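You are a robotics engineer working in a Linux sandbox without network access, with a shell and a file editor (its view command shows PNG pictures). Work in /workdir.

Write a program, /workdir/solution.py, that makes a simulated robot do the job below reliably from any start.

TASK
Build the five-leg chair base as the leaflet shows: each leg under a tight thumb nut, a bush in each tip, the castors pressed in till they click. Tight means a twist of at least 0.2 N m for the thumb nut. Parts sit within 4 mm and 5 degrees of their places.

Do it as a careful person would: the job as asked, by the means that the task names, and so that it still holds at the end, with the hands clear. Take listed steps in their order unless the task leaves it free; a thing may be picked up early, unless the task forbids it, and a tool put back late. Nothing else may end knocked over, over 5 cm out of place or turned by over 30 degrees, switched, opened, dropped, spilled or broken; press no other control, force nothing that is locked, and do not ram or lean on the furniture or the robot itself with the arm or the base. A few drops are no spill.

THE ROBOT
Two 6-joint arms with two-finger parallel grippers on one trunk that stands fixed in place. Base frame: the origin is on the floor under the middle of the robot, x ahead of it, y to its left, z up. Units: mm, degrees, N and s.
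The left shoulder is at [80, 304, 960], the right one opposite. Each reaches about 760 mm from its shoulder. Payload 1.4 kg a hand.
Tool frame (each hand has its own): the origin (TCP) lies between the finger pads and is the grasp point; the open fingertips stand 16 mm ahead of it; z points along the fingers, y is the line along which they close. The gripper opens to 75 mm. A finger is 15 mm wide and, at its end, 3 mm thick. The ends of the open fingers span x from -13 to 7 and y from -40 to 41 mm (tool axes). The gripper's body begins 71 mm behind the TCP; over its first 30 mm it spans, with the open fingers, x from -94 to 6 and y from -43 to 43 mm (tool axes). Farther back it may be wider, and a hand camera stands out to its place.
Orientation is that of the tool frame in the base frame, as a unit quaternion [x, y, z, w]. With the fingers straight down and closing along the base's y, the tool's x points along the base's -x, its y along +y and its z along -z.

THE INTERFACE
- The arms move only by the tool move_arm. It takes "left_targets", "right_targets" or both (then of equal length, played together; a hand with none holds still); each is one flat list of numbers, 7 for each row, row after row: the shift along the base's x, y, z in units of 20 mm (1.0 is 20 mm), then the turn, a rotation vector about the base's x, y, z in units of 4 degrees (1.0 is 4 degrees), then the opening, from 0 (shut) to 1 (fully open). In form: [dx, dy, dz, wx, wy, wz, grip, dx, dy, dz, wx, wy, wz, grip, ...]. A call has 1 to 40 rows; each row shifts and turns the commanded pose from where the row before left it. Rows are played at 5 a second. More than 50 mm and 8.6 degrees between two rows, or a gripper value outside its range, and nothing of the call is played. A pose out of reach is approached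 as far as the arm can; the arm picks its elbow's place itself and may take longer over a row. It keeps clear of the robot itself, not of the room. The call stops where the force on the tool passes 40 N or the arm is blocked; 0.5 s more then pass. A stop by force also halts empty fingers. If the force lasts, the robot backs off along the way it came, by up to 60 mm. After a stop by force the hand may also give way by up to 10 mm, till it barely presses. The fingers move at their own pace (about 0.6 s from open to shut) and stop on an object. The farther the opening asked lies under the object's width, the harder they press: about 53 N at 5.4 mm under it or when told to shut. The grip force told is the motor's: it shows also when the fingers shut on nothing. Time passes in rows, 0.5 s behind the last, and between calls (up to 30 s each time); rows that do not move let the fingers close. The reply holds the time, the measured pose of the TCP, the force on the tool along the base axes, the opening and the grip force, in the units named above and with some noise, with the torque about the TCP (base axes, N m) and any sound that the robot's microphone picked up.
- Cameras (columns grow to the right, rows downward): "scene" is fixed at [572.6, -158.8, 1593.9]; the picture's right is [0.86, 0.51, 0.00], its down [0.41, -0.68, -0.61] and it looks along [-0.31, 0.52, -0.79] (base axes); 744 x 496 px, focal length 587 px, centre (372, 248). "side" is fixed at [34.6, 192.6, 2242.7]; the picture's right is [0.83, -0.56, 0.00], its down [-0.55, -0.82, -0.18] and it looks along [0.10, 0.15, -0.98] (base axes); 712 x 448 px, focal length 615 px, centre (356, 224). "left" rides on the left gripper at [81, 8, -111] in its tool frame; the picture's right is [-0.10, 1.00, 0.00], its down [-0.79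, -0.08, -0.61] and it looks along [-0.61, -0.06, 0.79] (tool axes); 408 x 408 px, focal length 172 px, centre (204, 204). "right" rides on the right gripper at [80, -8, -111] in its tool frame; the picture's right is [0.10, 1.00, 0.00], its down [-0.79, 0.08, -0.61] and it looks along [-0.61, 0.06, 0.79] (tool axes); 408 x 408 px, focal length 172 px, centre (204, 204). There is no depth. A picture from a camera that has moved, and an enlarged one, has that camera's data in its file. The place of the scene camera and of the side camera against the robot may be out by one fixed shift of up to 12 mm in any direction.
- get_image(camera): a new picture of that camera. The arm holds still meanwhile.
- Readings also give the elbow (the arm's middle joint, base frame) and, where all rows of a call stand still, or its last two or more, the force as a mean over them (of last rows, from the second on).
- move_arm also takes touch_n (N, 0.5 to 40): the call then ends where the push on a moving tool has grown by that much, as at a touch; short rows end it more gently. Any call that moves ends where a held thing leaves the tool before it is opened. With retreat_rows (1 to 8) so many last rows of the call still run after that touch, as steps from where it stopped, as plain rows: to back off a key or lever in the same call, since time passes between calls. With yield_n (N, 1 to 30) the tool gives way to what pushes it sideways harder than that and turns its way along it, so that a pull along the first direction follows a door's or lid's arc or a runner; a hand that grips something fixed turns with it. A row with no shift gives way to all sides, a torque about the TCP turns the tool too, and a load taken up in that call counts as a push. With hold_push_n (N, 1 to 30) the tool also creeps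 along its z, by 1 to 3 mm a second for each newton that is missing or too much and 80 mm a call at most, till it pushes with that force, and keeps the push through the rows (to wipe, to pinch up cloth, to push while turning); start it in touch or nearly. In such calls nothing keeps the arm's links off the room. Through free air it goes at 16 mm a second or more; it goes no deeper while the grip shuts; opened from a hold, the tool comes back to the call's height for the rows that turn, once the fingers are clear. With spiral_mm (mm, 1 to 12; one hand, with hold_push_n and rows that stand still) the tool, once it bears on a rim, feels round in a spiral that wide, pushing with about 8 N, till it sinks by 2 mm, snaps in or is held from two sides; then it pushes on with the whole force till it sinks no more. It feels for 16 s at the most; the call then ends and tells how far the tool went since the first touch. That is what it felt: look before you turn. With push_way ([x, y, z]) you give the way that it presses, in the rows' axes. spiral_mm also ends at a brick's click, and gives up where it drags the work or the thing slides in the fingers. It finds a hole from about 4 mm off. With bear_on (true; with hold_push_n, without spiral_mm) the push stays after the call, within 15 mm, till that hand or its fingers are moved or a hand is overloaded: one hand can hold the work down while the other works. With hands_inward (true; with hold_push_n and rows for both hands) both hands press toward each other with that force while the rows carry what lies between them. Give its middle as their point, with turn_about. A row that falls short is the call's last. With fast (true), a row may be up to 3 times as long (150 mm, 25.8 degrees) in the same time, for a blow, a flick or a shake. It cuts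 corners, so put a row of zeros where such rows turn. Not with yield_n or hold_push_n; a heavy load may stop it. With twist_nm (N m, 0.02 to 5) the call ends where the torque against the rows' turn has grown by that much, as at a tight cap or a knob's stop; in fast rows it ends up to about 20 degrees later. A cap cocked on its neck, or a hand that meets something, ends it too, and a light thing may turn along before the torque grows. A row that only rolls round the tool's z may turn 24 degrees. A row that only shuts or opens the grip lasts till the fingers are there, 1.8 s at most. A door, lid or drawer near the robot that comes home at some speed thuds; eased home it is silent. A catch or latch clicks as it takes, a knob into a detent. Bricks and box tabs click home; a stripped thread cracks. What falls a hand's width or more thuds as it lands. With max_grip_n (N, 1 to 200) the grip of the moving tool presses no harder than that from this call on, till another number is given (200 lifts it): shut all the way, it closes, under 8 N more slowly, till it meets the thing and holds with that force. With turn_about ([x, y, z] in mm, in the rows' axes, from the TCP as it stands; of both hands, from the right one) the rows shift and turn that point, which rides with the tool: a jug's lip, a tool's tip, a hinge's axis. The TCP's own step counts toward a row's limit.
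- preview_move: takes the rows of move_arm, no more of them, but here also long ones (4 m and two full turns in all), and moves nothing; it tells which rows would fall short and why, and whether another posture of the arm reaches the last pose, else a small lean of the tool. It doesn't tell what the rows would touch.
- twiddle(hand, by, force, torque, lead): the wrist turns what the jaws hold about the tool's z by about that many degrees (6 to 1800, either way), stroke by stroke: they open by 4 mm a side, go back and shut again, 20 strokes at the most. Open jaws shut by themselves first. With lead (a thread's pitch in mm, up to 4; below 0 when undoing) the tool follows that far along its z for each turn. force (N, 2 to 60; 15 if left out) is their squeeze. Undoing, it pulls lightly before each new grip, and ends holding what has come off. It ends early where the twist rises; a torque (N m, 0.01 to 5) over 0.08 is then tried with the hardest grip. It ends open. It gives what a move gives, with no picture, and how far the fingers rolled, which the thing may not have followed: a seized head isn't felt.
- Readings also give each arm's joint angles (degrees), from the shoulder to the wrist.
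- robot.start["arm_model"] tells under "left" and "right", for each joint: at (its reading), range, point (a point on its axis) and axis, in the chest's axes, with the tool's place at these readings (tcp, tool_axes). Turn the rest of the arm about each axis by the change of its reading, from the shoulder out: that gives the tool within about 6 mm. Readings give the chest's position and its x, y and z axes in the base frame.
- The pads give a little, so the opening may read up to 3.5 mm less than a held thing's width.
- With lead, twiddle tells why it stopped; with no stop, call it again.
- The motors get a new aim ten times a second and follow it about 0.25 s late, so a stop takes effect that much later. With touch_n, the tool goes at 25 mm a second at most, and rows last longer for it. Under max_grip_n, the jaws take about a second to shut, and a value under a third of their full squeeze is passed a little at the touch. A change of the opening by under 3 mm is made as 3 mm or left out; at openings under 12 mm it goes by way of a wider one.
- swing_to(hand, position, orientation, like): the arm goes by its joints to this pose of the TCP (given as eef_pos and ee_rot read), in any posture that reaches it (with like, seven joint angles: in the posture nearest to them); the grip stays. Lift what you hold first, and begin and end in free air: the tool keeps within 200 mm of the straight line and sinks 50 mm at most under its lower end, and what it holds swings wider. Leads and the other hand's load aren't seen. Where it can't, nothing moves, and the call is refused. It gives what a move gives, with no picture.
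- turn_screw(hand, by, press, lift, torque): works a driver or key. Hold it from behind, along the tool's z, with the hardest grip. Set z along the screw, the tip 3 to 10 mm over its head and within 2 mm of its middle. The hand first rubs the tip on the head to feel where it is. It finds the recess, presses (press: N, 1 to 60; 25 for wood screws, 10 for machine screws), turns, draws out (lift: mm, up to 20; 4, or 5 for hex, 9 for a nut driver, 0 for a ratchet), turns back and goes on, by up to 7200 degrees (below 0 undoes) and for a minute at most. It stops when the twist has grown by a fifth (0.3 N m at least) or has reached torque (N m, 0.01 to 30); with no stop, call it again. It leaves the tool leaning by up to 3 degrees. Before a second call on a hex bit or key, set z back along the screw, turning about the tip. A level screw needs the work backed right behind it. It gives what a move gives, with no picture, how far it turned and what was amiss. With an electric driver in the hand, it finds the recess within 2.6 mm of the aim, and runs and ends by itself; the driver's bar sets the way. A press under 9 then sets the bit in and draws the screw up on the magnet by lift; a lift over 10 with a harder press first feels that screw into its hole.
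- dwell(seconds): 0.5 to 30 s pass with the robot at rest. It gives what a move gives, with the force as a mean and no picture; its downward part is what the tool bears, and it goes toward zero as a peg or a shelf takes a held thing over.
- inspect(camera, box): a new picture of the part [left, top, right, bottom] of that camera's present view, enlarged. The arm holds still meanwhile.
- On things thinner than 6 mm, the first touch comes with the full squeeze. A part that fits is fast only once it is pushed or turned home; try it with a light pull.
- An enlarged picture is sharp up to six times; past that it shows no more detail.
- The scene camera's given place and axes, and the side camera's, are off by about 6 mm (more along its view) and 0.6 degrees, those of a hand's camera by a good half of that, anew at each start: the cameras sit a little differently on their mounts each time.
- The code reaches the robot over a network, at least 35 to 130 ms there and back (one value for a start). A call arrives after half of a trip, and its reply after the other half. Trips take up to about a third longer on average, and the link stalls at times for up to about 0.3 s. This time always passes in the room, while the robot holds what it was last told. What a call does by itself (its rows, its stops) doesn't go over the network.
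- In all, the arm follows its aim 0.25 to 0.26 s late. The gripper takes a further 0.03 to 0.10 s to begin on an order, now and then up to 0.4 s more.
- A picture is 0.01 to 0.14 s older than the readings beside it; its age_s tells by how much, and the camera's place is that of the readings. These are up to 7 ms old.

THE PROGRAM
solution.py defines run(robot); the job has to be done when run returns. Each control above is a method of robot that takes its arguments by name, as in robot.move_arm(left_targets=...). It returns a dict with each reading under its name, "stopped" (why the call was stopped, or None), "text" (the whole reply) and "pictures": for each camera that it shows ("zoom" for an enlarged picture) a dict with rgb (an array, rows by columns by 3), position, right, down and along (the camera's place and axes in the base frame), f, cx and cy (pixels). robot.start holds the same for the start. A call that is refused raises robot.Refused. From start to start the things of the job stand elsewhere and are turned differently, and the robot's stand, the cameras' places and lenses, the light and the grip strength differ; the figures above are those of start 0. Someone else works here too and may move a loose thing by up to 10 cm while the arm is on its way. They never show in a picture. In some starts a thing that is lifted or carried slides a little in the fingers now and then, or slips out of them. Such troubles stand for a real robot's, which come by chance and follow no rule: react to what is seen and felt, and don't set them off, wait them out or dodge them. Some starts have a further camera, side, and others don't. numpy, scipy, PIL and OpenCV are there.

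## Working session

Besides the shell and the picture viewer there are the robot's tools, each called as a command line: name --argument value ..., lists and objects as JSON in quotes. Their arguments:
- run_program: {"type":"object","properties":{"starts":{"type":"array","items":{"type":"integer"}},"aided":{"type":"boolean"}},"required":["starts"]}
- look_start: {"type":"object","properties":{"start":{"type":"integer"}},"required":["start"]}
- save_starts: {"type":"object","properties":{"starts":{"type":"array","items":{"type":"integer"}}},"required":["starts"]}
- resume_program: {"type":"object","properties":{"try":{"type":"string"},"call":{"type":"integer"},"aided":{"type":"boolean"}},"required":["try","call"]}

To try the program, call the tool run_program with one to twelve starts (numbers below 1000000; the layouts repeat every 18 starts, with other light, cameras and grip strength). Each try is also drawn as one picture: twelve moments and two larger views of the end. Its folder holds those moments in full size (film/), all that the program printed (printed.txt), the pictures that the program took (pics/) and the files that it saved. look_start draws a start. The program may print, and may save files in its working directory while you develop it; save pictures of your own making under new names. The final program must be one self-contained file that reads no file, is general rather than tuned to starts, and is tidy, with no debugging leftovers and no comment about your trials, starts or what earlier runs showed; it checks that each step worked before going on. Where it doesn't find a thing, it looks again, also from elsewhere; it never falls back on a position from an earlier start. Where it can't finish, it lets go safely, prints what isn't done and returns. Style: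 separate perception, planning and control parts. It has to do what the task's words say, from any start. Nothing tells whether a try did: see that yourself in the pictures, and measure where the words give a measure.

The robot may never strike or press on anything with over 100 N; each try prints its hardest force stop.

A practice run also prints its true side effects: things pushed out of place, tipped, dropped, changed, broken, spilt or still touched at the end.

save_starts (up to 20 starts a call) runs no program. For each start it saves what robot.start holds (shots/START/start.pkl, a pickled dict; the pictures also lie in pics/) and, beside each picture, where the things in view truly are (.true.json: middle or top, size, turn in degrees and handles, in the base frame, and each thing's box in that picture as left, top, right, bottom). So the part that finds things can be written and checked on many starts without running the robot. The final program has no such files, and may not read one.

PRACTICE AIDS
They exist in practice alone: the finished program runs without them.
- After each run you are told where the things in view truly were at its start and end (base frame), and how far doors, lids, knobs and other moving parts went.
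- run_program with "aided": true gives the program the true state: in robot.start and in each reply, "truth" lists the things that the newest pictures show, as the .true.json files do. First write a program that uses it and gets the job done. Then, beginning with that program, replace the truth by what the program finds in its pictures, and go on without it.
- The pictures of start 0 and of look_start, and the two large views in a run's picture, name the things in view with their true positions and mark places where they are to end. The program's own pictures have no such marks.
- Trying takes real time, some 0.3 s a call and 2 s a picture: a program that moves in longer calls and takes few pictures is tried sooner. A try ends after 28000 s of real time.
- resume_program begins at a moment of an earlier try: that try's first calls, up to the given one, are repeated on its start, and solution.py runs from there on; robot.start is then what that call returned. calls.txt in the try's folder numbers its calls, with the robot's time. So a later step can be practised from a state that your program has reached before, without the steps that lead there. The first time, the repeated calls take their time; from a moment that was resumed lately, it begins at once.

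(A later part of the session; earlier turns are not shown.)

```bash
cd /workdir && for s in 91 93 94 95; do echo == $s; grep -E 'MOVE|PRINT|DROP|find|survey' runs/052_start$s/out.txt | cut -c1-170 | awk '/Pick castor/{exit} {print}'; done
```

```text
== 91
survey #115 8 missing [0, 0, 0, 0] weak []
MOVE Pick leg [399 535 763] t0 163/0.98 c1 l t10 J5+8 J6+63 el97 op43
DROP leg [480.1 392.2 853.4]
PRINT #152 trouble: test drop of a leg
  find [433.9 387.2] False cpu4 ['leg [495 363 783] t14 158/0.98']
survey #177 1 missing [0, 0, 0, 0] weak []
MOVE Pick leg [495 363 783] t14 158/0.98 c1 l t4 J5-3 J6+19 el68 op43
DROP leg [530.6 169.2 855.1]
PRINT #188 trouble: test drop of a leg
  find [493.4 196.0] False cpu4 ['leg [539 224 786] t83 117/0.95']
survey #213 1 missing [0, 0, 0, 0] weak []
MOVE Pick leg [339 552 763] t0 133/0.93 c3 l t0 J5-1 J6+43 el82 op43
MOVE Pick leg [466 552 763] t0 150/0.96 c13 l t10 J5+7 J6+56 el47 op43
MOVE Pick leg [309 112 763] t1 150/1.00 c1 l t10 J5-11 J6-72 el122 op43
DROP leg [492.0 81.5 852.4]
PRINT #273 trouble: test drop of a leg
  find [461.2 115.2] False cpu4 ['leg [440  51 772] t9 164/0.98']
survey #298 1 missing [0, 0, 0, 0] weak []
MOVE Pick leg [440  51 772] t9 164/0.98 c2 l t8 J5-10 J6-40 el67 op43
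MOVE Pick nut [406 -37 763] t0 89/0.87 c0 l t0 J5-2 J6+85 el54 op44
DROP nut [480.1 207.2 854.1]
PRINT #343 trouble: test drop of a nut
  find [480.1 207.1] False cpu1 []
survey #366 1 missing [0, 0, 0, 0] weak []
MOVE Pick nut [480 206 819] t0 74/0.91 c1 l t0 J5-1 J6+78 el73 op44
MOVE Pick nut [318 -42 763] t0 86/0.88 c0 l t0 J5-2 J6-91 el84 op44
DROP nut [376.5 243.1 854.9]
PRINT #444 trouble: test drop of a nut
  find [376.5 238.6] False cpu5 ['nut [378 191 757] t180 76/0.80']
survey #467 1 missing [0, 0, 0, 0] weak []
MOVE Pick nut [ 481 -123  763] t0 68/0.80 c12 r t0 J5-1 J6-61 el74 op44
PRINT #472 trouble: the nut is not where it was
  find [481.5 -123.5] False cpu5 ['nut [ 481 -123  763] t0 66/0.85']
survey #487 1 missing [0, 0, 0, 0] weak []
MOVE Pick nut [516 -21 763] t0 91/0.91 c12 r t10 J5+9 J6-94 el50 op44
MOVE Pick nut [309  17 763] t1 91/0.94 c0 l t1 J5-2 J6+73 el97 op44
MOVE Pick bush [350 -92 771] t0 87/0.81 c0 l t0 J5-2 J6+94 el56 op42
DROP bush [291.2 186.5 877.2]
PRINT #592 trouble: test drop of a bush
  find [291.1 186.4] False cpu6 ['bush [326 120 771] t0 91/0.80']
survey #615 1 missing [0, 0, 0, 0] weak []
MOVE Pick bush [326 120 771] t0 91/0.80 c0 l t0 J5-2 J6+88 el116 op42
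MOVE Pick bush [287 -97 771] t0 93/0.86 c6 l t30 J5-2 J6+1 el104 op42
DROP bush [583.7 130.4 865.0]
PRINT #646 trouble: test drop of a bush
  find [577.9 132.6] False cpu3 ['bush [582  85 765] t77 83/0.79']
survey #669 1 missing [0, 0, 0, 0] weak []
MOVE Pick bush [461 -64 771] t0 84/0.76 c6 l t30 J5+5 J6+13 el71 op42
== 93
survey #115 8 missing [0, 0, 0, 0] weak []
MOVE Pick leg [349 539 759] t0 148/0.92 c3 l t0 J5-1 J6+40 el85 op43
DROP leg [346.1 283.0 872.3]
PRINT #152 trouble: test drop of a leg
  find [385.6 298.2] False cpu8 ['leg [342 297 766] t174 100/0.93']
survey #177 1 missing [0, 0, 0, 0] weak []
MOVE Pick leg [413 539 759] t0 160/0.97 c3 l t0 J5-1 J6+46 el67 op43
DROP leg [347.9 306.2 849.3]
PRINT #187 trouble: test drop of a leg
  find [386.9 315.3] False cpu8 ['leg [323 396 760] t0 124/0.95', 'castor [273 241 765] t14 42/0.51']
survey #212 1 missing [0, 0, 0, 0] weak []
MOVE Pick leg [477 539 759] t0 145/0.96 c4 l t10 J5+7 J6+53 el55 op43
MOVE Pick leg [323 396 760] t0 124/0.95 c14 l t10 J5+2 J6+17 el123 op43
MOVE Pick leg [367 521 760] t1 124/0.98 c2 l t11 J5+9 J6+103 el101 op43
DROP leg [547.8 264.7 840.7]
PRINT #265 trouble: test drop of a leg
  find [504.0 265.6] False cpu4 ['leg [525 320 796] t64 131/0.95']
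survey #290 1 missing [0, 0, 0, 0] weak []
MOVE Pick leg [541 540 759] t0 140/0.95 c14 l t20 J5+18 J6-113 el56 op43
MOVE Pick leg [369 521 760] t0 140/0.96 c2 l t10 J5-2 J6-8 el117 op43
MOVE Pick nut [409 -35 759] t0 93/0.92 c0 l t0 J5-2 J6+84 el69 op44
DROP nut [512.6 212.3 851.8]
PRINT #348 trouble: test drop of a nut
  find [512.5 211.2] False cpu6 ['nut [502 174 760] t23 59/0.65']
survey #371 1 missing [0, 0, 0, 0] weak ['nut [502 174 760] t23 59/0.65']
MOVE Pick nut [351 -57 759] t0 90/0.89 c0 l t0 J5-2 J6+91 el81 op44
MOVE Pick nut [483 -55 759] t0 90/0.89 c7 l t0 J5-2 J6+111 el36 op44
DROP nut [461.0 185.0 850.6]
PRINT #452 trouble: test drop of a nut
  find [461.0 186.9] False cpu3 ['nut [494 111 759] t0 88/0.90']
survey #475 1 missing [0, 0, 0, 0] weak []
MOVE Pick nut [494 111 759] t0 88/0.90 c0 l t0 J5-1 J6-20 el54 op44
MOVE Pick bush [ 331 -116  767] t0 86/0.79 c0 l t0 J5-2 J6+82 el61 op42
DROP bush [276.8 241.6 862.4]
PRINT #557 trouble: test drop of a bush
  find [278.2 241.9] False cpu8 []
survey #580 1 missing [0, 0, 1, 0] weak []
  find [278.2 241.9] True cpu24 ['bush [269 249 809] t77 34/0.56']
survey #590 1 missing [0, 0, 0, 0] weak ['bush [269 249 809] t77 34/0.56']
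MOVE Pick bush [269 249 809] t77 34/0.56 c0 l t13 J5+4 J6-24 el127 op42
PRINT #593 trouble: the bush is not where it was
  find [271.2 247.3] False cpu5 []
survey #608 1 missing [0, 0, 1, 0] weak []
  find [271.2 247.3] True cpu16 ['bush [270 248 807] t70 37/0.53']
survey #618 1 missing [0, 0, 0, 0] weak ['bush [270 248 807] t70 37/0.53']
MOVE Pick bush [270 248 807] t70 37/0.53 c3 l t25 J5+19 J6-33 el131 op42
PRINT #621 trouble: the bush is not where it was
  find [271.7 244.6] False cpu3 []
survey #636 1 missing [0, 0, 1, 0] weak []
  find [271.7 244.6] True cpu24 ['bush [269 249 807] t68 50/0.60']
survey #646 1 missing [0, 0, 0, 0] weak ['bush [269 249 807] t68 50/0.60']
MOVE Pick bush [269 249 807] t68 50/0.60 c3 l t16 J5-17 J6-35 el136 op42
MOVE Pick bush [268 250 808] t54 85/0.88 c2 l t13 J5-14 J6-29 el135 op42
MOVE Pick bush [ 407 -115  767] t0 88/0.79 c1 l t10 J5-11 J6+103 el51 op42
MOVE Pick bush [471 -99 767] t0 89/0.80 c6 l t30 J5-2 J6-0 el70 op42
DROP bush [617.3 137.9 858.9]
PRINT #697 trouble: test drop of a bush
  find [609.2 140.8] False cpu3 ['bush [586 103 761] t77 81/0.84']
survey #720 1 missing [0, 0, 0, 0] weak []
MOVE Pick bush [369 -45 761] t78 91/0.88 c11 l t48 J5+5 J6+7 el129 op42
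== 94
survey #115 8 missing [0, 0, 0, 0] weak []
MOVE Pick leg [410 532 761] t0 137/0.98 c3 l t0 J5+1 J6+44 el70 op43
DROP leg [274.8 483.9 874.2]
PRINT #148 trouble: test drop of a leg
  find [293.3 522.7] False cpu4 ['leg [252 494 754] t12 125/0.94']
survey #173 1 missing [0, 0, 0, 0] weak []
MOVE Pick leg [348 533 761] t0 160/0.94 c3 l t0 J5+1 J6+39 el88 op43
DROP leg [349.4 243.7 853.0]
PRINT #184 trouble: test drop of a leg
  find [391.2 243.7] False cpu6 ['leg [345 295 768] t6 110/0.91']
survey #209 1 missing [0, 0, 0, 0] weak []
MOVE Pick leg [474 531 761] t0 130/0.98 c4 l t10 J5+9 J6+51 el60 op43
MOVE Pick leg [345 295 768] t6 110/0.91 c14 l t6 J5+1 J6-5 el117 op43
MOVE Pick leg [390 489 760] t0 110/0.96 c2 l t10 J5-8 J6-68 el110 op43
DROP leg [539.4 484.7 856.6]
PRINT #266 trouble: test drop of a leg
  find [492.8 484.6] False cpu4 ['leg [470 556 774] t9 137/0.89']
survey #291 1 missing [0, 0, 0, 0] weak []
MOVE Pick leg [470 556 774] t9 137/0.89 c1 l t19 J5-10 J6-39 el93 op43
MOVE Pick nut [323 -62 761] t0 92/0.89 c0 l t0 J5+1 J6+92 el88 op44
DROP nut [516.8 211.8 851.1]
PRINT #331 trouble: test drop of a nut
  find [516.6 210.9] False cpu2 ['nut [461  75 761] t0 87/0.87']
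survey #354 1 missing [0, 0, 0, 0] weak []
MOVE Pick nut [377 -51 761] t0 90/0.88 c0 l t0 J5+1 J6+86 el76 op44
PRINT #364 trouble: the nut slipped out of the fingers
  find [483.2 99.9] False cpu3 ['nut [432  42 763] t90 55/0.74']
survey #388 1 missing [0, 0, 0, 0] weak []
MOVE Pick nut [460  75 761] t0 84/0.84 c0 l t0 J5+1 J6+25 el65 op44
MOVE Pick nut [475 -63 761] t0 94/0.91 c3 l t0 J5+1 J6+110 el41 op44
DROP nut [449.7 205.3 852.8]
PRINT #473 trouble: test drop of a nut
  find [449.8 207.7] False cpu4 ['nut [494 169 755] t180 64/0.84']
survey #496 1 missing [0, 0, 0, 0] weak []
MOVE Pick nut [622 -90 761] t0 89/0.89 c16 r t40 J5+27 J6+39 el52 op44
MOVE Pick nut [317  94 762] t0 89/0.83 c0 l t0 J5+1 J6+33 el113 op44
MOVE Pick bush [ 371 -109  769] t0 82/0.75 c0 l t0 J5+1 J6+91 el57 op42
DROP bush [300.7 212.3 869.9]
PRINT #600 trouble: test drop of a bush
  find [302.6 211.0] False cpu3 ['bush [325 162 769] t0 94/0.82']
survey #623 1 missing [0, 0, 0, 0] weak []
MOVE Pick bush [325 162 769] t0 94/0.82 c0 l t0 J5+1 J6-86 el130 op42
MOVE Pick bush [ 322 -122  769] t0 86/0.78 c6 l t30 J5+0 J6-3 el100 op42
DROP bush [619.5 133.4 865.1]
PRINT #654 trouble: test drop of a bush
  find [612.3 136.3] False cpu1 []
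survey #677 1 missing [0, 0, 1, 0] weak []
  find [612.3 136.3] True cpu16 ['bush [621 121 810] t77 41/0.55']
survey #687 1 missing [0, 0, 0, 0] weak ['bush [621 121 810] t77 41/0.55']
MOVE Pick bush [621 121 810] t77 41/0.55 c2 l t20 J5-8 J6+104 el61 op42
PRINT #690 trouble: the bush is not where it was
  find [620.7 124.0] False cpu1 []
survey #705 1 missing [0, 0, 1, 0] weak []
  find [620.7 124.0] True cpu14 ['bush [621 121 810] t77 43/0.58']
survey #715 1 missing [0, 0, 0, 0] weak ['bush [621 121 810] t77 43/0.58']
MOVE Pick bush [621 121 810] t77 43/0.58 c3 l t27 J5-15 J6-69 el55 op42
PRINT #718 trouble: the bush is not where it was
  find [620.0 125.1] False cpu1 []
survey #733 1 missing [0, 0, 1, 0] weak []
  find [620.0 125.1] True cpu17 ['bush [621 121 810] t77 40/0.53']
survey #743 1 missing [0, 0, 0, 0] weak ['bush [621 121 810] t77 40/0.53']
MOVE Pick bush [621 121 810] t77 40/0.53 c5 l t27 J5+11 J6-50 el56 op42
MOVE Pick bush [546 -39 769] t0 101/0.87 c6 l t30 J5+3 J6+3 el62 op42
== 95
survey #115 8 missing [0, 0, 0, 0] weak []
MOVE Pick leg [414 551 752] t0 156/0.97 c3 l t0 J5+2 J6+50 el62 op43
DROP leg [364.4 352.0 858.2]
PRINT #156 trouble: test drop of a leg
  find [395.4 380.3] False cpu4 ['leg [360 361 764] t90 108/0.92']
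survey #181 1 missing [0, 0, 0, 0] weak []
MOVE Pick leg [350 551 752] t0 151/0.96 c3 l t0 J5+2 J6+44 el82 op43
DROP leg [350.7 286.7 837.8]
PRINT #191 trouble: test drop of a leg
  find [389.6 293.9] False cpu8 ['leg [374 370 790] t7 149/0.93']
survey #216 1 missing [0, 0, 0, 0] weak []
MOVE Pick leg [478 552 752] t0 147/0.97 c4 l t10 J5+10 J6+57 el47 op43
MOVE Pick leg [374 370 790] t7 149/0.93 c14 l t7 J5+2 J6+31 el106 op43
MOVE Pick leg [444 508 751] t1 149/0.99 c1 l t10 J5-7 J6-104 el78 op43
DROP leg [537.5 455.7 842.9]
PRINT #271 trouble: test drop of a leg
  find [491.4 461.1] False cpu4 ['leg [475 510 765] t9 144/0.92']
survey #296 1 missing [0, 0, 0, 0] weak []
MOVE Pick leg [475 510 765] t9 144/0.92 c1 l t19 J5-9 J6-32 el99 op43
MOVE Pick nut [300 -55 752] t0 82/0.83 c0 l t0 J5+1 J6-29 el71 op44
DROP nut [395.5 209.3 839.3]
PRINT #341 trouble: test drop of a nut
  find [394.2 206.8] False cpu3 ['nut [332 178 746] t180 81/0.82', 'leg [301 157 755] t84 68/0.70']
survey #364 1 missing [0, 0, 0, 0] weak []
MOVE Pick nut [408 -43 752] t0 91/0.87 c0 l t0 J5+1 J6+102 el63 op44
MOVE Pick nut [484 -43 752] t0 88/0.85 c12 r t0 J5+0 J6-85 el62 op44
MOVE Pick nut [361 -67 752] t0 88/0.85 c0 l t0 J5+1 J6-77 el63 op44
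DROP nut [468.3 163.8 833.6]
PRINT #480 trouble: test drop of a nut
  find [465.8 161.7] False cpu3 ['nut [449 134 752] t0 81/0.80']
survey #503 1 missing [0, 0, 0, 0] weak []
MOVE Pick nut [449 134 752] t0 81/0.80 c1 l t0 J5+1 J6+10 el71 op44
MOVE Pick bush [343 -21 760] t0 84/0.83 c0 l t0 J5+1 J6-93 el88 op42
DROP bush [311.5 213.6 854.5]
PRINT #586 trouble: test drop of a bush
  find [307.9 218.1] False cpu6 ['bush [364 100 744] t180 103/0.91']
survey #609 1 missing [0, 0, 0, 0] weak []
MOVE Pick bush [590 -37 760] t0 95/0.82 c10 l t40 J5+3 J6+5 el54 op42
MOVE Pick bush [ 368 -141  760] t0 89/0.83 c13 r t20 J5+15 J6-49 el95 op42
MOVE Pick bush [324 -44 761] t0 89/0.94 c0 l t0 J5+1 J6-105 el89 op42
DROP bush [265.3 260.6 856.5]
PRINT #663 trouble: test drop of a bush
  find [261.8 261.4] False cpu5 []
survey #686 1 missing [0, 0, 1, 0] weak []
  find [261.8 261.4] True cpu18 ['bush [419 216 791] t77 24/0.51']
survey #696 1 missing [0, 0, 0, 0] weak ['bush [419 216 791] t77 24/0.51']
MOVE Pick bush [ 544 -130  760] t0 64/0.69 c13 r t10 J5+10 J6-78 el45 op42
MOVE Pick bush [326 -45 760] t0 88/0.89 c0 l t0 J5+1 J6+37 el67 op42
```

```bash
cd /workdir && cat m/80_job.py m/75_skills.py
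```

```text
# =============================================================================
# The job
# =============================================================================

class Job:
    """Fits the parts kind by kind, and gets back to a known state after each trouble."""

    MOVES = 30              # at most, for each kind of part
    RETAKES = 5             # of a castor in its seat
    HUB_SHIFTS = 6
    SEARCHES = [(300.0, (-30, 30)), (240.0, (-35, 0, 35)), (340.0, (-10, 42))]      # distance and angles aside

    def __init__(self, robot):
        self.robot, self.shop = robot, Workshop(robot)
        self.arms = list(self.shop.arms.values())
        self.scene = self.handler = None
        self.seat = None            # kind and place at which a hand is at work
        self.counts = collections.Counter()

    def do(self):
        shop = self.shop
        shop.get_ready()
        self.scene, self.handler = shop.scene, Handler(shop)
        shop.survey(shop.tiles())
        self.place_hub(7)
        self.work()
        for place in PLACES:
            if ("castor", place) in self.scene.fitted:
                self.seat = "castor", place
                self.attempt(shop.visit, *self.seat)
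        self.work()

    def place_hub(self, gain):
        while self.counts["hub"] < self.HUB_SHIFTS and (way := hub_goal(self.scene, gain)) is not None:
            self.counts["hub"] += 1
            self.attempt(self.handler.shift_hub, self.shop.arms["left"], way)

    def work(self):
        """Goes on with the first kind of part that is still wanted somewhere, till there is none."""
        while kinds := [kind for kind in ORDER if self.scene.open_places(kind) and self.counts[kind] < self.MOVES]:
            self.counts[kinds[0]] += 1
            self.advance(kinds[0])

    def advance(self, kind):
        move = choose_move(self.scene, self.arms, kind, self.scene.open_places(kind))
        if move is None:
            self.search(kind)
        else:
            self.attempt(self.carry_out, move)

    def carry_out(self, move):
        if isinstance(move, Drag):
            return self.handler.drag(move)
        arm, kind = move.arm, move.part.kind
        place = self.scene.place_under(kind, move.part.pose)
        self.seat = None if place is None else (kind, place)
        if self.seat and kind == "castor" and self.counts[self.seat] == self.RETAKES:
            print("not done: a castor is in and has been pressed, but it was not heard to click")
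            self.scene.loose.remove(move.part)
            self.scene.fast.add(self.seat)
            return self.scene.fit(move.part, place)
        guesses = self.handler.grasp(move)
        if not guesses:
            return None
        if self.seat:
            self.counts[self.seat] += 1
            return Seating(self.shop, arm, place, arm.load_pose).finish(anyhow=self.counts[self.seat] > 2)
        self.handler.pick_up(arm, guesses)
        move.planner.relief = self.scene.relief()
        place, pose = move.planner.destination(arm)
        if place is None:
            return self.handler.put_down(arm, pose)
        self.seat, seating = (kind, place), Seating(self.shop, arm, place, pose)
        seating.enter()
        return seating.finish()

    def search(self, kind):
        """Looks into the open seats and over the whole table, each time from elsewhere; at last gives the kind up."""
        number = self.counts[kind, "searches"]
        self.counts[kind, "searches"] += 1
        if number == len(self.SEARCHES):
            self.counts[kind] = self.MOVES
            return
        self.place_hub(30)
        for place in self.scene.open_places(kind):
            self.attempt(self.shop.visit, kind, place)
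        if self.scene.open_places(kind):
            self.attempt(self.shop.survey, self.shop.tiles(), TILE / 2, *self.SEARCHES[number], True)

    def attempt(self, step, *arguments):
        try:
            step(*arguments)
        except Exception as trouble:
            self.note(trouble)
            self.recover()
        finally:
            self.seat = None

    def note(self, trouble):
        print(f"trouble: {trouble}")
        for arm in self.arms:
            arm.mishaps += [] if arm.venture is None else [arm.venture]

    def recover(self):
        """Frees the hands, and looks again round where they were and at the seat they worked at."""
        shop, scene = self.shop, self.scene
        places = [np.r_[arm.tool[:2, 3], scene.level] for arm in self.arms if arm.side not in shop.parked]
        for _ in range(4):
            try:
                self.clear_hands()
                shop.relocate_board()
                if self.seat:
                    shop.visit(*self.seat)
                for half, distance, asides, thorough in ((130, 330, (-17, 17), False), (170, 300, (-32, 32), True)):
                    if not thorough or scene.lacks_parts():
                        shop.survey(places, half, distance, asides, thorough)
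                return
            except Exception as trouble:
                self.note(trouble)
        raise Trouble("the hands do not get clear")

    def clear_hands(self):
        for arm in self.arms:
            if arm.side not in self.shop.parked:
                self.handler.get_clear(arm)

    def finish(self):
        """Leaves the hands empty and out of the way, and tells what is not done."""
        with contextlib.suppress(Trouble, self.robot.Refused):
            if any(arm.load for arm in self.arms):
                self.clear_hands()
        with contextlib.suppress(Trouble, self.robot.Refused):
            self.shop.park(*self.arms)
        fitted = collections.Counter(kind for kind, _ in (self.scene.fitted if self.scene else ()))
        for kind in ORDER:
            if fitted[kind] < len(PLACES):
                print(f"not done: {len(PLACES) - fitted[kind]} of the {len(PLACES)} places lack their {kind}")
        for (kind, place), part in self.scene.fitted.items() if self.scene else ():
            if abs(swing := self.scene.swing(kind, place, part.pose)) > 5:
                print(f"not done: a {kind} is in, but turned by {abs(swing):.0f} degrees")


def run(robot):
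    job = Job(robot)
    try:
        job.do()
    except Exception as trouble:
        print(f"gave up: {trouble}")
    job.finish()


# =============================================================================
# Control: handling loose things
# =============================================================================

FULL_GRIP, LIGHT_GRIP = 200, 14     # N


class Handler:
    """Picks parts up, puts them down and slides things; each step is checked, and a failed one raises Trouble."""

    def __init__(self, shop):
        self.shop, self.scene = shop, shop.scene

    def _approach(self, move):
        """Looks at the part from over the move's first tool pose; returns how it lies off the plan, if not by much."""
        arm, part, planned = move.arm, move.part, move.part.pose
        tips = transform(move.tools[0], finger_points(move.opening))[:, 2].min()
        self.shop.travel(arm, raised(arm.errors, move.tools[0], part.points()[:, 2].max() - tips + 16), move.opening)
        place = self.scene.place_under(part.kind, part.pose)
        if place is not None:
            self.shop.watch_seat(arm, part.kind, place)
        elif not self.shop.recheck(arm, part):
            raise Trouble(f"the {part.kind} is not where it was")
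        offset = difference(part.pose, planned)
        return part.pose @ inverse(planned) if length(offset[:3]) < 6 and length(offset[3:]) < 8 else None

    def grasp(self, pick):
        """Shuts the fingers on a part and returns guesses at its hold; none if the pick must be planned anew."""
        arm, part, motion = pick.arm, pick.part, self._approach(pick)
        if motion is None:
            return []
        arm.lower(motion @ pick.tools[0], pick.pinch)
        arm.set_grip(0, max_grip_n=FULL_GRIP)
        if not -5 < arm.width - pick.width < 8:
            raise Trouble(f"the fingers missed the {part.kind}")
        as_it_lay = inverse(arm.tool) @ part.pose @ pick.twin
        slip = difference(as_it_lay @ inverse(pick.hold) @ shift(*pick.pinch), shift(*pick.pinch))
        squared = nudge(slip * [1, 0, 1, 0, 1, 0], pick.pinch) @ pick.hold
        self.scene.loose.remove(part)
        arm.load, arm.hold = part, squared
        return [squared, shift(y=-slip[1]) @ as_it_lay]

    def pick_up(self, arm, guesses):
        """Lifts the part that has been grasped, unless it is caught, and measures its hold."""
        part, before = arm.load, arm.tool[2, 3]
        for height in (36, 30):
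            arm.lift(height, 5)
            if arm.tool[2, 3] > before + 23:
                return self.shop.measure_hold(arm, guesses=guesses)
        self.scene.loose.append(part)
        arm.release(12, 30)
        raise Trouble(f"the {part.kind} does not come up")

    def put_down(self, arm, pose):
        part, hold = arm.load, arm.hold
        self.shop.travel(arm, shift(z=16) @ pose @ inverse(hold))
        self.shop.register(arm, self.shop.measure_hold(arm, 0.0)[:1])
        if has_slid(hold, arm.hold):
            pose = self._way_down(arm)
            self.shop.travel(arm, shift(z=16) @ pose @ inverse(arm.hold))
        self.scene.shunned.append(Body(part.kind, pose))
        arm.lower(pose @ inverse(arm.hold), transform(arm.hold, MIDDLES[part.kind]))
        self.scene.shunned.pop()
        part.pose = arm.load_pose
        self.scene.loose.append(part)
        arm.release(16, 40)
        if not self.shop.recheck(arm, part):
            raise Trouble(f"the {part.kind} did not stay where it was put")

    def get_clear(self, arm):
        """Takes the hand up from wherever it is, and puts down what it carries."""
        arm.anchor()
        if arm.load:
            arm.set_grip(0, max_grip_n=FULL_GRIP)
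            arm.load = arm.load if arm.width > 5 else None
        if not arm.load:
            arm.set_grip(arm.width + 12)
        arm.lift(max(self.scene.level + 110 - arm.tool[2, 3], 30))
        if arm.load:
            self.shop.measure_hold(arm, 0.0)
            self.put_down(arm, self._way_down(arm))

    def _way_down(self, arm):
        return Planner(self.scene, [arm], arm.load.kind, [], True).destination(arm)[1]

    def drag(self, drag):
        """Bears lightly on the far rim of a part with the shut fingers and pulls it along."""
        arm, part, motion = drag.arm, drag.part, self._approach(drag)
        if motion is None:
            return
        start = shift(*transform(motion, middle(part)) - middle(part)) @ drag.tools[0]
        way, tip = drag.tools[-1, :3, 3] - drag.tools[0, :3, 3], FINGERTIP * UP
        arm.approach(shift(z=6) @ start, tip)
        arm.approach(start, tip, touching=True)
        arm.go_on()
        arm.go(arm.line(shift(*way) @ arm.tool, 3), force=1.0 * unit(way) - drag.weight * UP)
        part.pose = shift(*way) @ part.pose
        arm.lift(30)
        if not self.shop.recheck(arm, part):
            raise Trouble(f"the {part.kind} did not follow the fingers")

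    def shift_hub(self, arm, way):
        """Slides the hub with its jig, pulling no harder than it takes."""
        scene, shop, pinch = self.scene, self.shop, 12 * UP
        tool, width = hub_grasp(scene, arm, way)
        shop.travel(arm, shift(z=35) @ tool, width + 11)
        before = scene.hub.pose
        shop.observe(arm, {scene.hub: sliding(3, 1)}, [(transform(tool, pinch), 60)])
        arm.lower(scene.hub.pose @ inverse(before) @ tool, pinch)
        arm.set_grip(0, max_grip_n=FULL_GRIP)
        start, force = arm.tool, 4.0
        for _ in range(30):
            rest = (start[:3, 3] + way - arm.tool[:3, 3]) * [1, 1, 0]
            if rest @ unit(way) < 5 or arm.width < width - 9 or force > 22:
                break
            aim = shift(*way - rest + 8 * unit(rest)) @ start
            if arm.push(aim, force * unit(rest) + min(force, 10) * UP, transform(aim, pinch)):
                break
            if length((start[:3, 3] + way - arm.tool[:3, 3])[:2]) > length(rest) - 3:
                force += 2
        arm.set_grip(0, 2)
        scene.carry(shift(*(arm.tool[:3, 3] - start[:3, 3]) * [1, 1, 0]))
        arm.release(11, 60)
        shop.relocate_hub(arm)


# =============================================================================
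# Control: fitting the parts
# =============================================================================

# How far past the rim a part must have sunk to count as in, and the height from which it needs no more stirring.
WELL_IN = {"leg": 7.0, "nut": 2.4, "bush": 6.0, "castor": 7.5}
DEEP = {"leg": 7.5, "bush": 9.0, "castor": 9.0}


class Feeler:
    """The odds that the way in lies so far beside where it seems to be, given the pecks that have missed."""

    SPOTS = np.c_[(*grid(*[np.arange(-7, 7.1, 0.5)] * 2), np.zeros(29 ** 2))]

    def __init__(self, sight):
        along, across, _ = transform(turn_z(-heading(sight)), self.SPOTS).T
        self.odds = (1 + (along / 1.8) ** 2 + (across / 1.2) ** 2) ** -2

    def _catches(self, places):
        return np.exp(-(length(self.SPOTS[:, :2] - places[..., None, :2]) / 1.7) ** 2)

    def aim(self):
        return self.SPOTS[(self._catches(self.SPOTS) @ self.odds).argmax()]

    def missed(self, place):
        self.odds = self.odds * (1 - 0.85 * self._catches(place))


class Seating:
    """Brings the part in an arm's fingers home at a place; pose is that of its seat, turned to suit the hand."""

    PECKS = 14
    PRESSES = (12, 20, 28, 36, 44)      # N
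    SHOVES = (54, 64, 76)               # N; these end in a stop by force, so they have to be quick

    def __init__(self, shop, arm, place, pose):
        self.shop, self.scene, self.arm, self.place = shop, shop.scene, arm, place
        self.kind, self.first_hold, self.aside = arm.load.kind, arm.hold, np.zeros(3)
        turn = heading((inverse(self.scene.seat(self.kind, place)) @ pose)[:3, 0])
        self.twin, self.entered, arm.clicked = turn_z(turn * (self.kind != "leg")), False, False

    @property
    def tip(self):
        """The part's tip in the tool frame."""
        return transform(self.arm.hold, TIPS[self.kind])

    def offset(self):
        return self.scene.offset(self.kind, self.place, self.arm.load_pose)

    def goal(self, height):
        """The tool's pose with the part at that height over its seat."""
        seat = self.scene.seat(self.kind, self.place)
        return shift(*self.aside + height * UP) @ seat @ self.twin @ inverse(self.arm.hold)

    def enter(self):
        """Feels for the way in with light pecks, first where the camera has it and then round about."""
        arm, kind = self.arm, self.kind
        self.shop.travel(arm, self.goal(ENTRY[kind] + HOVER[kind] + 21), rest=0)
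        feeler = Feeler(transform(arm.tool, self.tip) - (arm.tool @ arm.errors.mount())[:3, 3])
        for number in range(self.PECKS):
            if number % 2 == 0 or kind == "castor":
                self._line_up()
            landing = self._touch_down(feeler.aim())
            if self._gives_way():
                self.entered = True
                return
            feeler.missed(landing)
        raise Trouble(f"the {kind} does not find its way in")

    def _line_up(self):
        """Holds the part over its stud or hole and measures both, again if they were not where expected."""
        arm, kind, self.aside = self.arm, self.kind, np.zeros(3)
        height = ENTRY[kind] + HOVER[kind]
        for _ in range(3):
            arm.approach(self.goal(height), self.tip)
            self.shop.watch_seat(arm, kind, self.place)
            if has_slid(self.first_hold, arm.hold) and not (kind == "castor" and self._is_free(self.goal(0))):
                raise Trouble(f"the {kind} has slid in the fingers")
            off = difference(arm.tool, self.goal(height))
            if length(self.offset()[:2]) < 4 and abs(off[2]) < 5 and length(off[3:]) < 3.5:
                return

    def _is_free(self, tools):
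        return np.isfinite(pose_costs(self.arm, tools, self.arm.width, self.scene.relief()))

    def _touch_down(self, aside):
        """Brings the tip down to the rim, that far beside the middle; returns where it has truly come."""
        if self.kind != "castor":
            self.aside = aside
            return aside + self.arm.approach(self.goal(ENTRY[self.kind] - 2), self.tip, touching=True)
        # A stem that meets the rim swings away from the axle, so it had better land on the axle's side.
        self.aside = aside + 0.7 * self.arm.load_pose[:3, 0] * [1, 1, 0]
        return aside + self.arm.lower(self.goal(CASTOR_STEM + 2), self.tip, 1.2)

    def _gives_way(self):
        """Goes on down as long as the part follows, and tells whether that takes it well in."""
        arm, rim, now = self.arm, ENTRY[self.kind], self.offset()[2]
        while True:
            arm.go_on()
            if self.kind == "castor" and self.offset()[2] < rim - 2:
                self.shop.measure_hold(arm, 0.0)
                if angle_between(arm.load_pose[:3, 2], UP) > 7 or length(self.offset()[:2]) > 6:
                    return False
            before, now = now, self.offset()[2]
            if now < rim - WELL_IN[self.kind]:
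                return True
            if now > before - 1.5:
                return False

    def _sink(self, height, force, stirs):
        """Pushes the part gently down to that height, stirring harder each time it catches; returns its height."""
        catches, now = 0, self.offset()[2]
        while now > height and catches <= stirs and not self.arm.clicked:
            stir, wiggle = catches * (2.0 if self.kind == "leg" else 1.2), min(1.2 + 0.8 * catches, 3)
            self.arm.push(self.goal(max(now - 5, height - 1.5)), -(force + catches) * UP,
                          transform(self.arm.tool, self.tip), stir, wiggle)
            before, now = now, self.offset()[2]
            if now > before - 1:
                catches += 1 if now > DEEP[self.kind] else stirs + 1
        return now

    def finish(self, anyhow=False):
        """Brings home a part that has found its way in, lets go and checks it; it is never lifted out again."""
        arm, kind, key = self.arm, self.kind, (self.kind, self.place)
        arm.load, self.aside, whole = None, np.clip(self.offset(), -3, 3) * [1, 1, 0], True
        if kind == "nut":
            Screwing(self.scene, arm, self.place).run(np.clip(self.offset()[2], 0, 9))
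            self.scene.fast.add(key)
        elif kind == "castor":
            whole = self._set_castor(anyhow)
        else:
            self._swivel()
            self._sink(0.5, 3, 3)
        arm.release(12, 50 if kind == "castor" else 30)
        if not self.shop.examine(arm, kind, self.place) or (whole and key not in self.scene.fitted):
            raise Trouble(f"the {kind} does not sit at its place")

    def _set_castor(self, anyhow):
        """Swivels the wheels outward, which they will not do after the click, and presses if the grasp suits that.

        Tells whether the castor ought to be home now.
        """
        arm = self.arm
        try:
            self._sink(7, 3, 3)
            outward = arm.clicked or self._swivel()
            steep = angle_between(arm.tool[:3, 2], -UP) < PRESSING_TILT + 3
            if not (anyhow or outward and (steep or not self.entered)):
                return arm.clicked
            self._sink(0.5, 3, 3)
            if not arm.clicked:
                self._press()
            return True
        finally:
            if arm.clicked:
                self.scene.fast.add((self.kind, self.place))

    def _swivel(self):
        """Turns the part about its tip toward the heading that it is to have, and tells whether it got there."""
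        arm = self.arm
        turn = -self.scene.swing(self.kind, self.place, arm.load_pose)
        if abs(turn) < 1.5:
            return True
        angles = np.linspace(0, turn, int(abs(turn) / 5) + 2)[1:]
        tools = about_upright(transform(arm.tool, self.tip), angles) @ arm.tool
        free = np.logical_and.accumulate(self._is_free(tools))
        if free.any():
            arm.go(arm.joints_for(tools[free]))
        return free.all()

    def _press(self):
        """Presses a castor in ever harder till it clicks, or till the work gives way.

        The fingers bear on the axle, beside the stem, which would jam under a push straight down. So the push is
        aimed from the axle at the stem's lower end, and the castor is wiggled about its stem meanwhile.
        """
        arm, castor, start = self.arm, self.arm.load_pose, self.arm.tool
        axle, ease = transform(castor, CASTOR_AXLE), arm.joints + arm.BIAS
        lead = arm.lead(unit(transform(castor, -0.7 * CASTOR_STEM * UP) - axle), axle)
        wiggle = arm.joints_for(about_upright(castor[:3, 3], 1.0) @ start) - arm.joints_for(start)
        for force in self.PRESSES + self.SHOVES:
            shove = force in self.SHOVES
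            forces = [30] * 4 + [force] * 3 if shove else [force] * 8
            turns = np.zeros(7) if shove else np.array([0, 0, 1, 1, -1, -1, 0, 0]) * force / 9
            arm.send(ease + np.outer(forces, lead) + np.outer(turns, wiggle), fast=shove)
            if arm.clicked or length(self.offset() * [1.6, 1.6, 1]) > 22:
                break
        arm.send([ease] * 3)


class Screwing:
    """Runs a nut down its stud with a light grip, which slips when it bears, and tightens it with a hard one."""

    TIGHT = 0.5             # N m as the motors read it, which leaves room for their friction
    PITCH = 1.25
    GRASP_HEIGHT = 20.0     # of the TCP over the nut's foot

    def __init__(self, scene, arm, place):
        self.arm, self.seat = arm, scene.seat("nut", place)[:3, 3]

    def run(self, height):
        twists = []
        self.arm.set_grip(0, max_grip_n=LIGHT_GRIP)
        while height > -1.5:
            try:
                height -= self._stroke(2.0 * (not twists))
            except Trouble:         # the fingers slide round a nut that bears, which may end the stroke
                break
            twists.append(self.arm.moment[2])
            if len(twists) > 2 and height < 3.5 and twists[-1] > np.median(twists[:-1]) + 0.09:
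                break
            self._regrip(max(height, 0), STROKE, LIGHT_GRIP)
        self._tighten()

    def _stroke(self, sink):
        """Turns the nut down as far as the wrist goes, and returns by how much it should have sunk."""
        arm, start = self.arm, self.arm.tool
        angle = STROKE + hand_roll(arm.side, start)
        travel, shares = angle / 360 * self.PITCH, np.linspace(0, 1, int(abs(angle) / 8) + 2)[1:]
        tools = shift(z=-(travel + sink) * shares) @ about_upright(self.seat, -angle * shares) @ start
        arm.go(arm.joints_for(tools), force=np.zeros(3))
        return travel

    def _regrip(self, height, roll, grip):
        """Opens the fingers, rolls the hand back and takes the nut anew, with its foot at that height."""
        arm = self.arm
        arm.set_grip(38, 2)
        now = hand_roll(arm.side, arm.tool)
        rolls = heading(self.seat - shoulder(arm.side)) + np.linspace(now, roll, int(abs(roll - now) / 8) + 2)[1:]
        place = shift(*self.seat + (height + self.GRASP_HEIGHT) * UP)
        arm.go(arm.joints_for(place @ turn_z(rolls) @ FINGERS_DOWN @ shift(-Grasps.PAD_MIDDLE)))
        arm.set_grip(0, max_grip_n=grip)
        if not 20 < arm.width < 30:
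            raise Trouble("the fingers missed the nut on its stud")

    def _tighten(self):
        arm = self.arm
        for _ in range(8):
            self._regrip(0, 30, FULL_GRIP)
            for lead in itertools.chain((3, 5, 7, 8, 9), itertools.repeat(10, 10)):
                arm.send([arm.joints_for(about_upright(self.seat, -lead) @ arm.tool) + arm.BIAS] * 4)
                if arm.moment[2] > self.TIGHT and lead >= 7:
                    return
                if hand_roll(arm.side, arm.tool) < -60:
                    break
        raise Trouble("the nut does not get tight")
```

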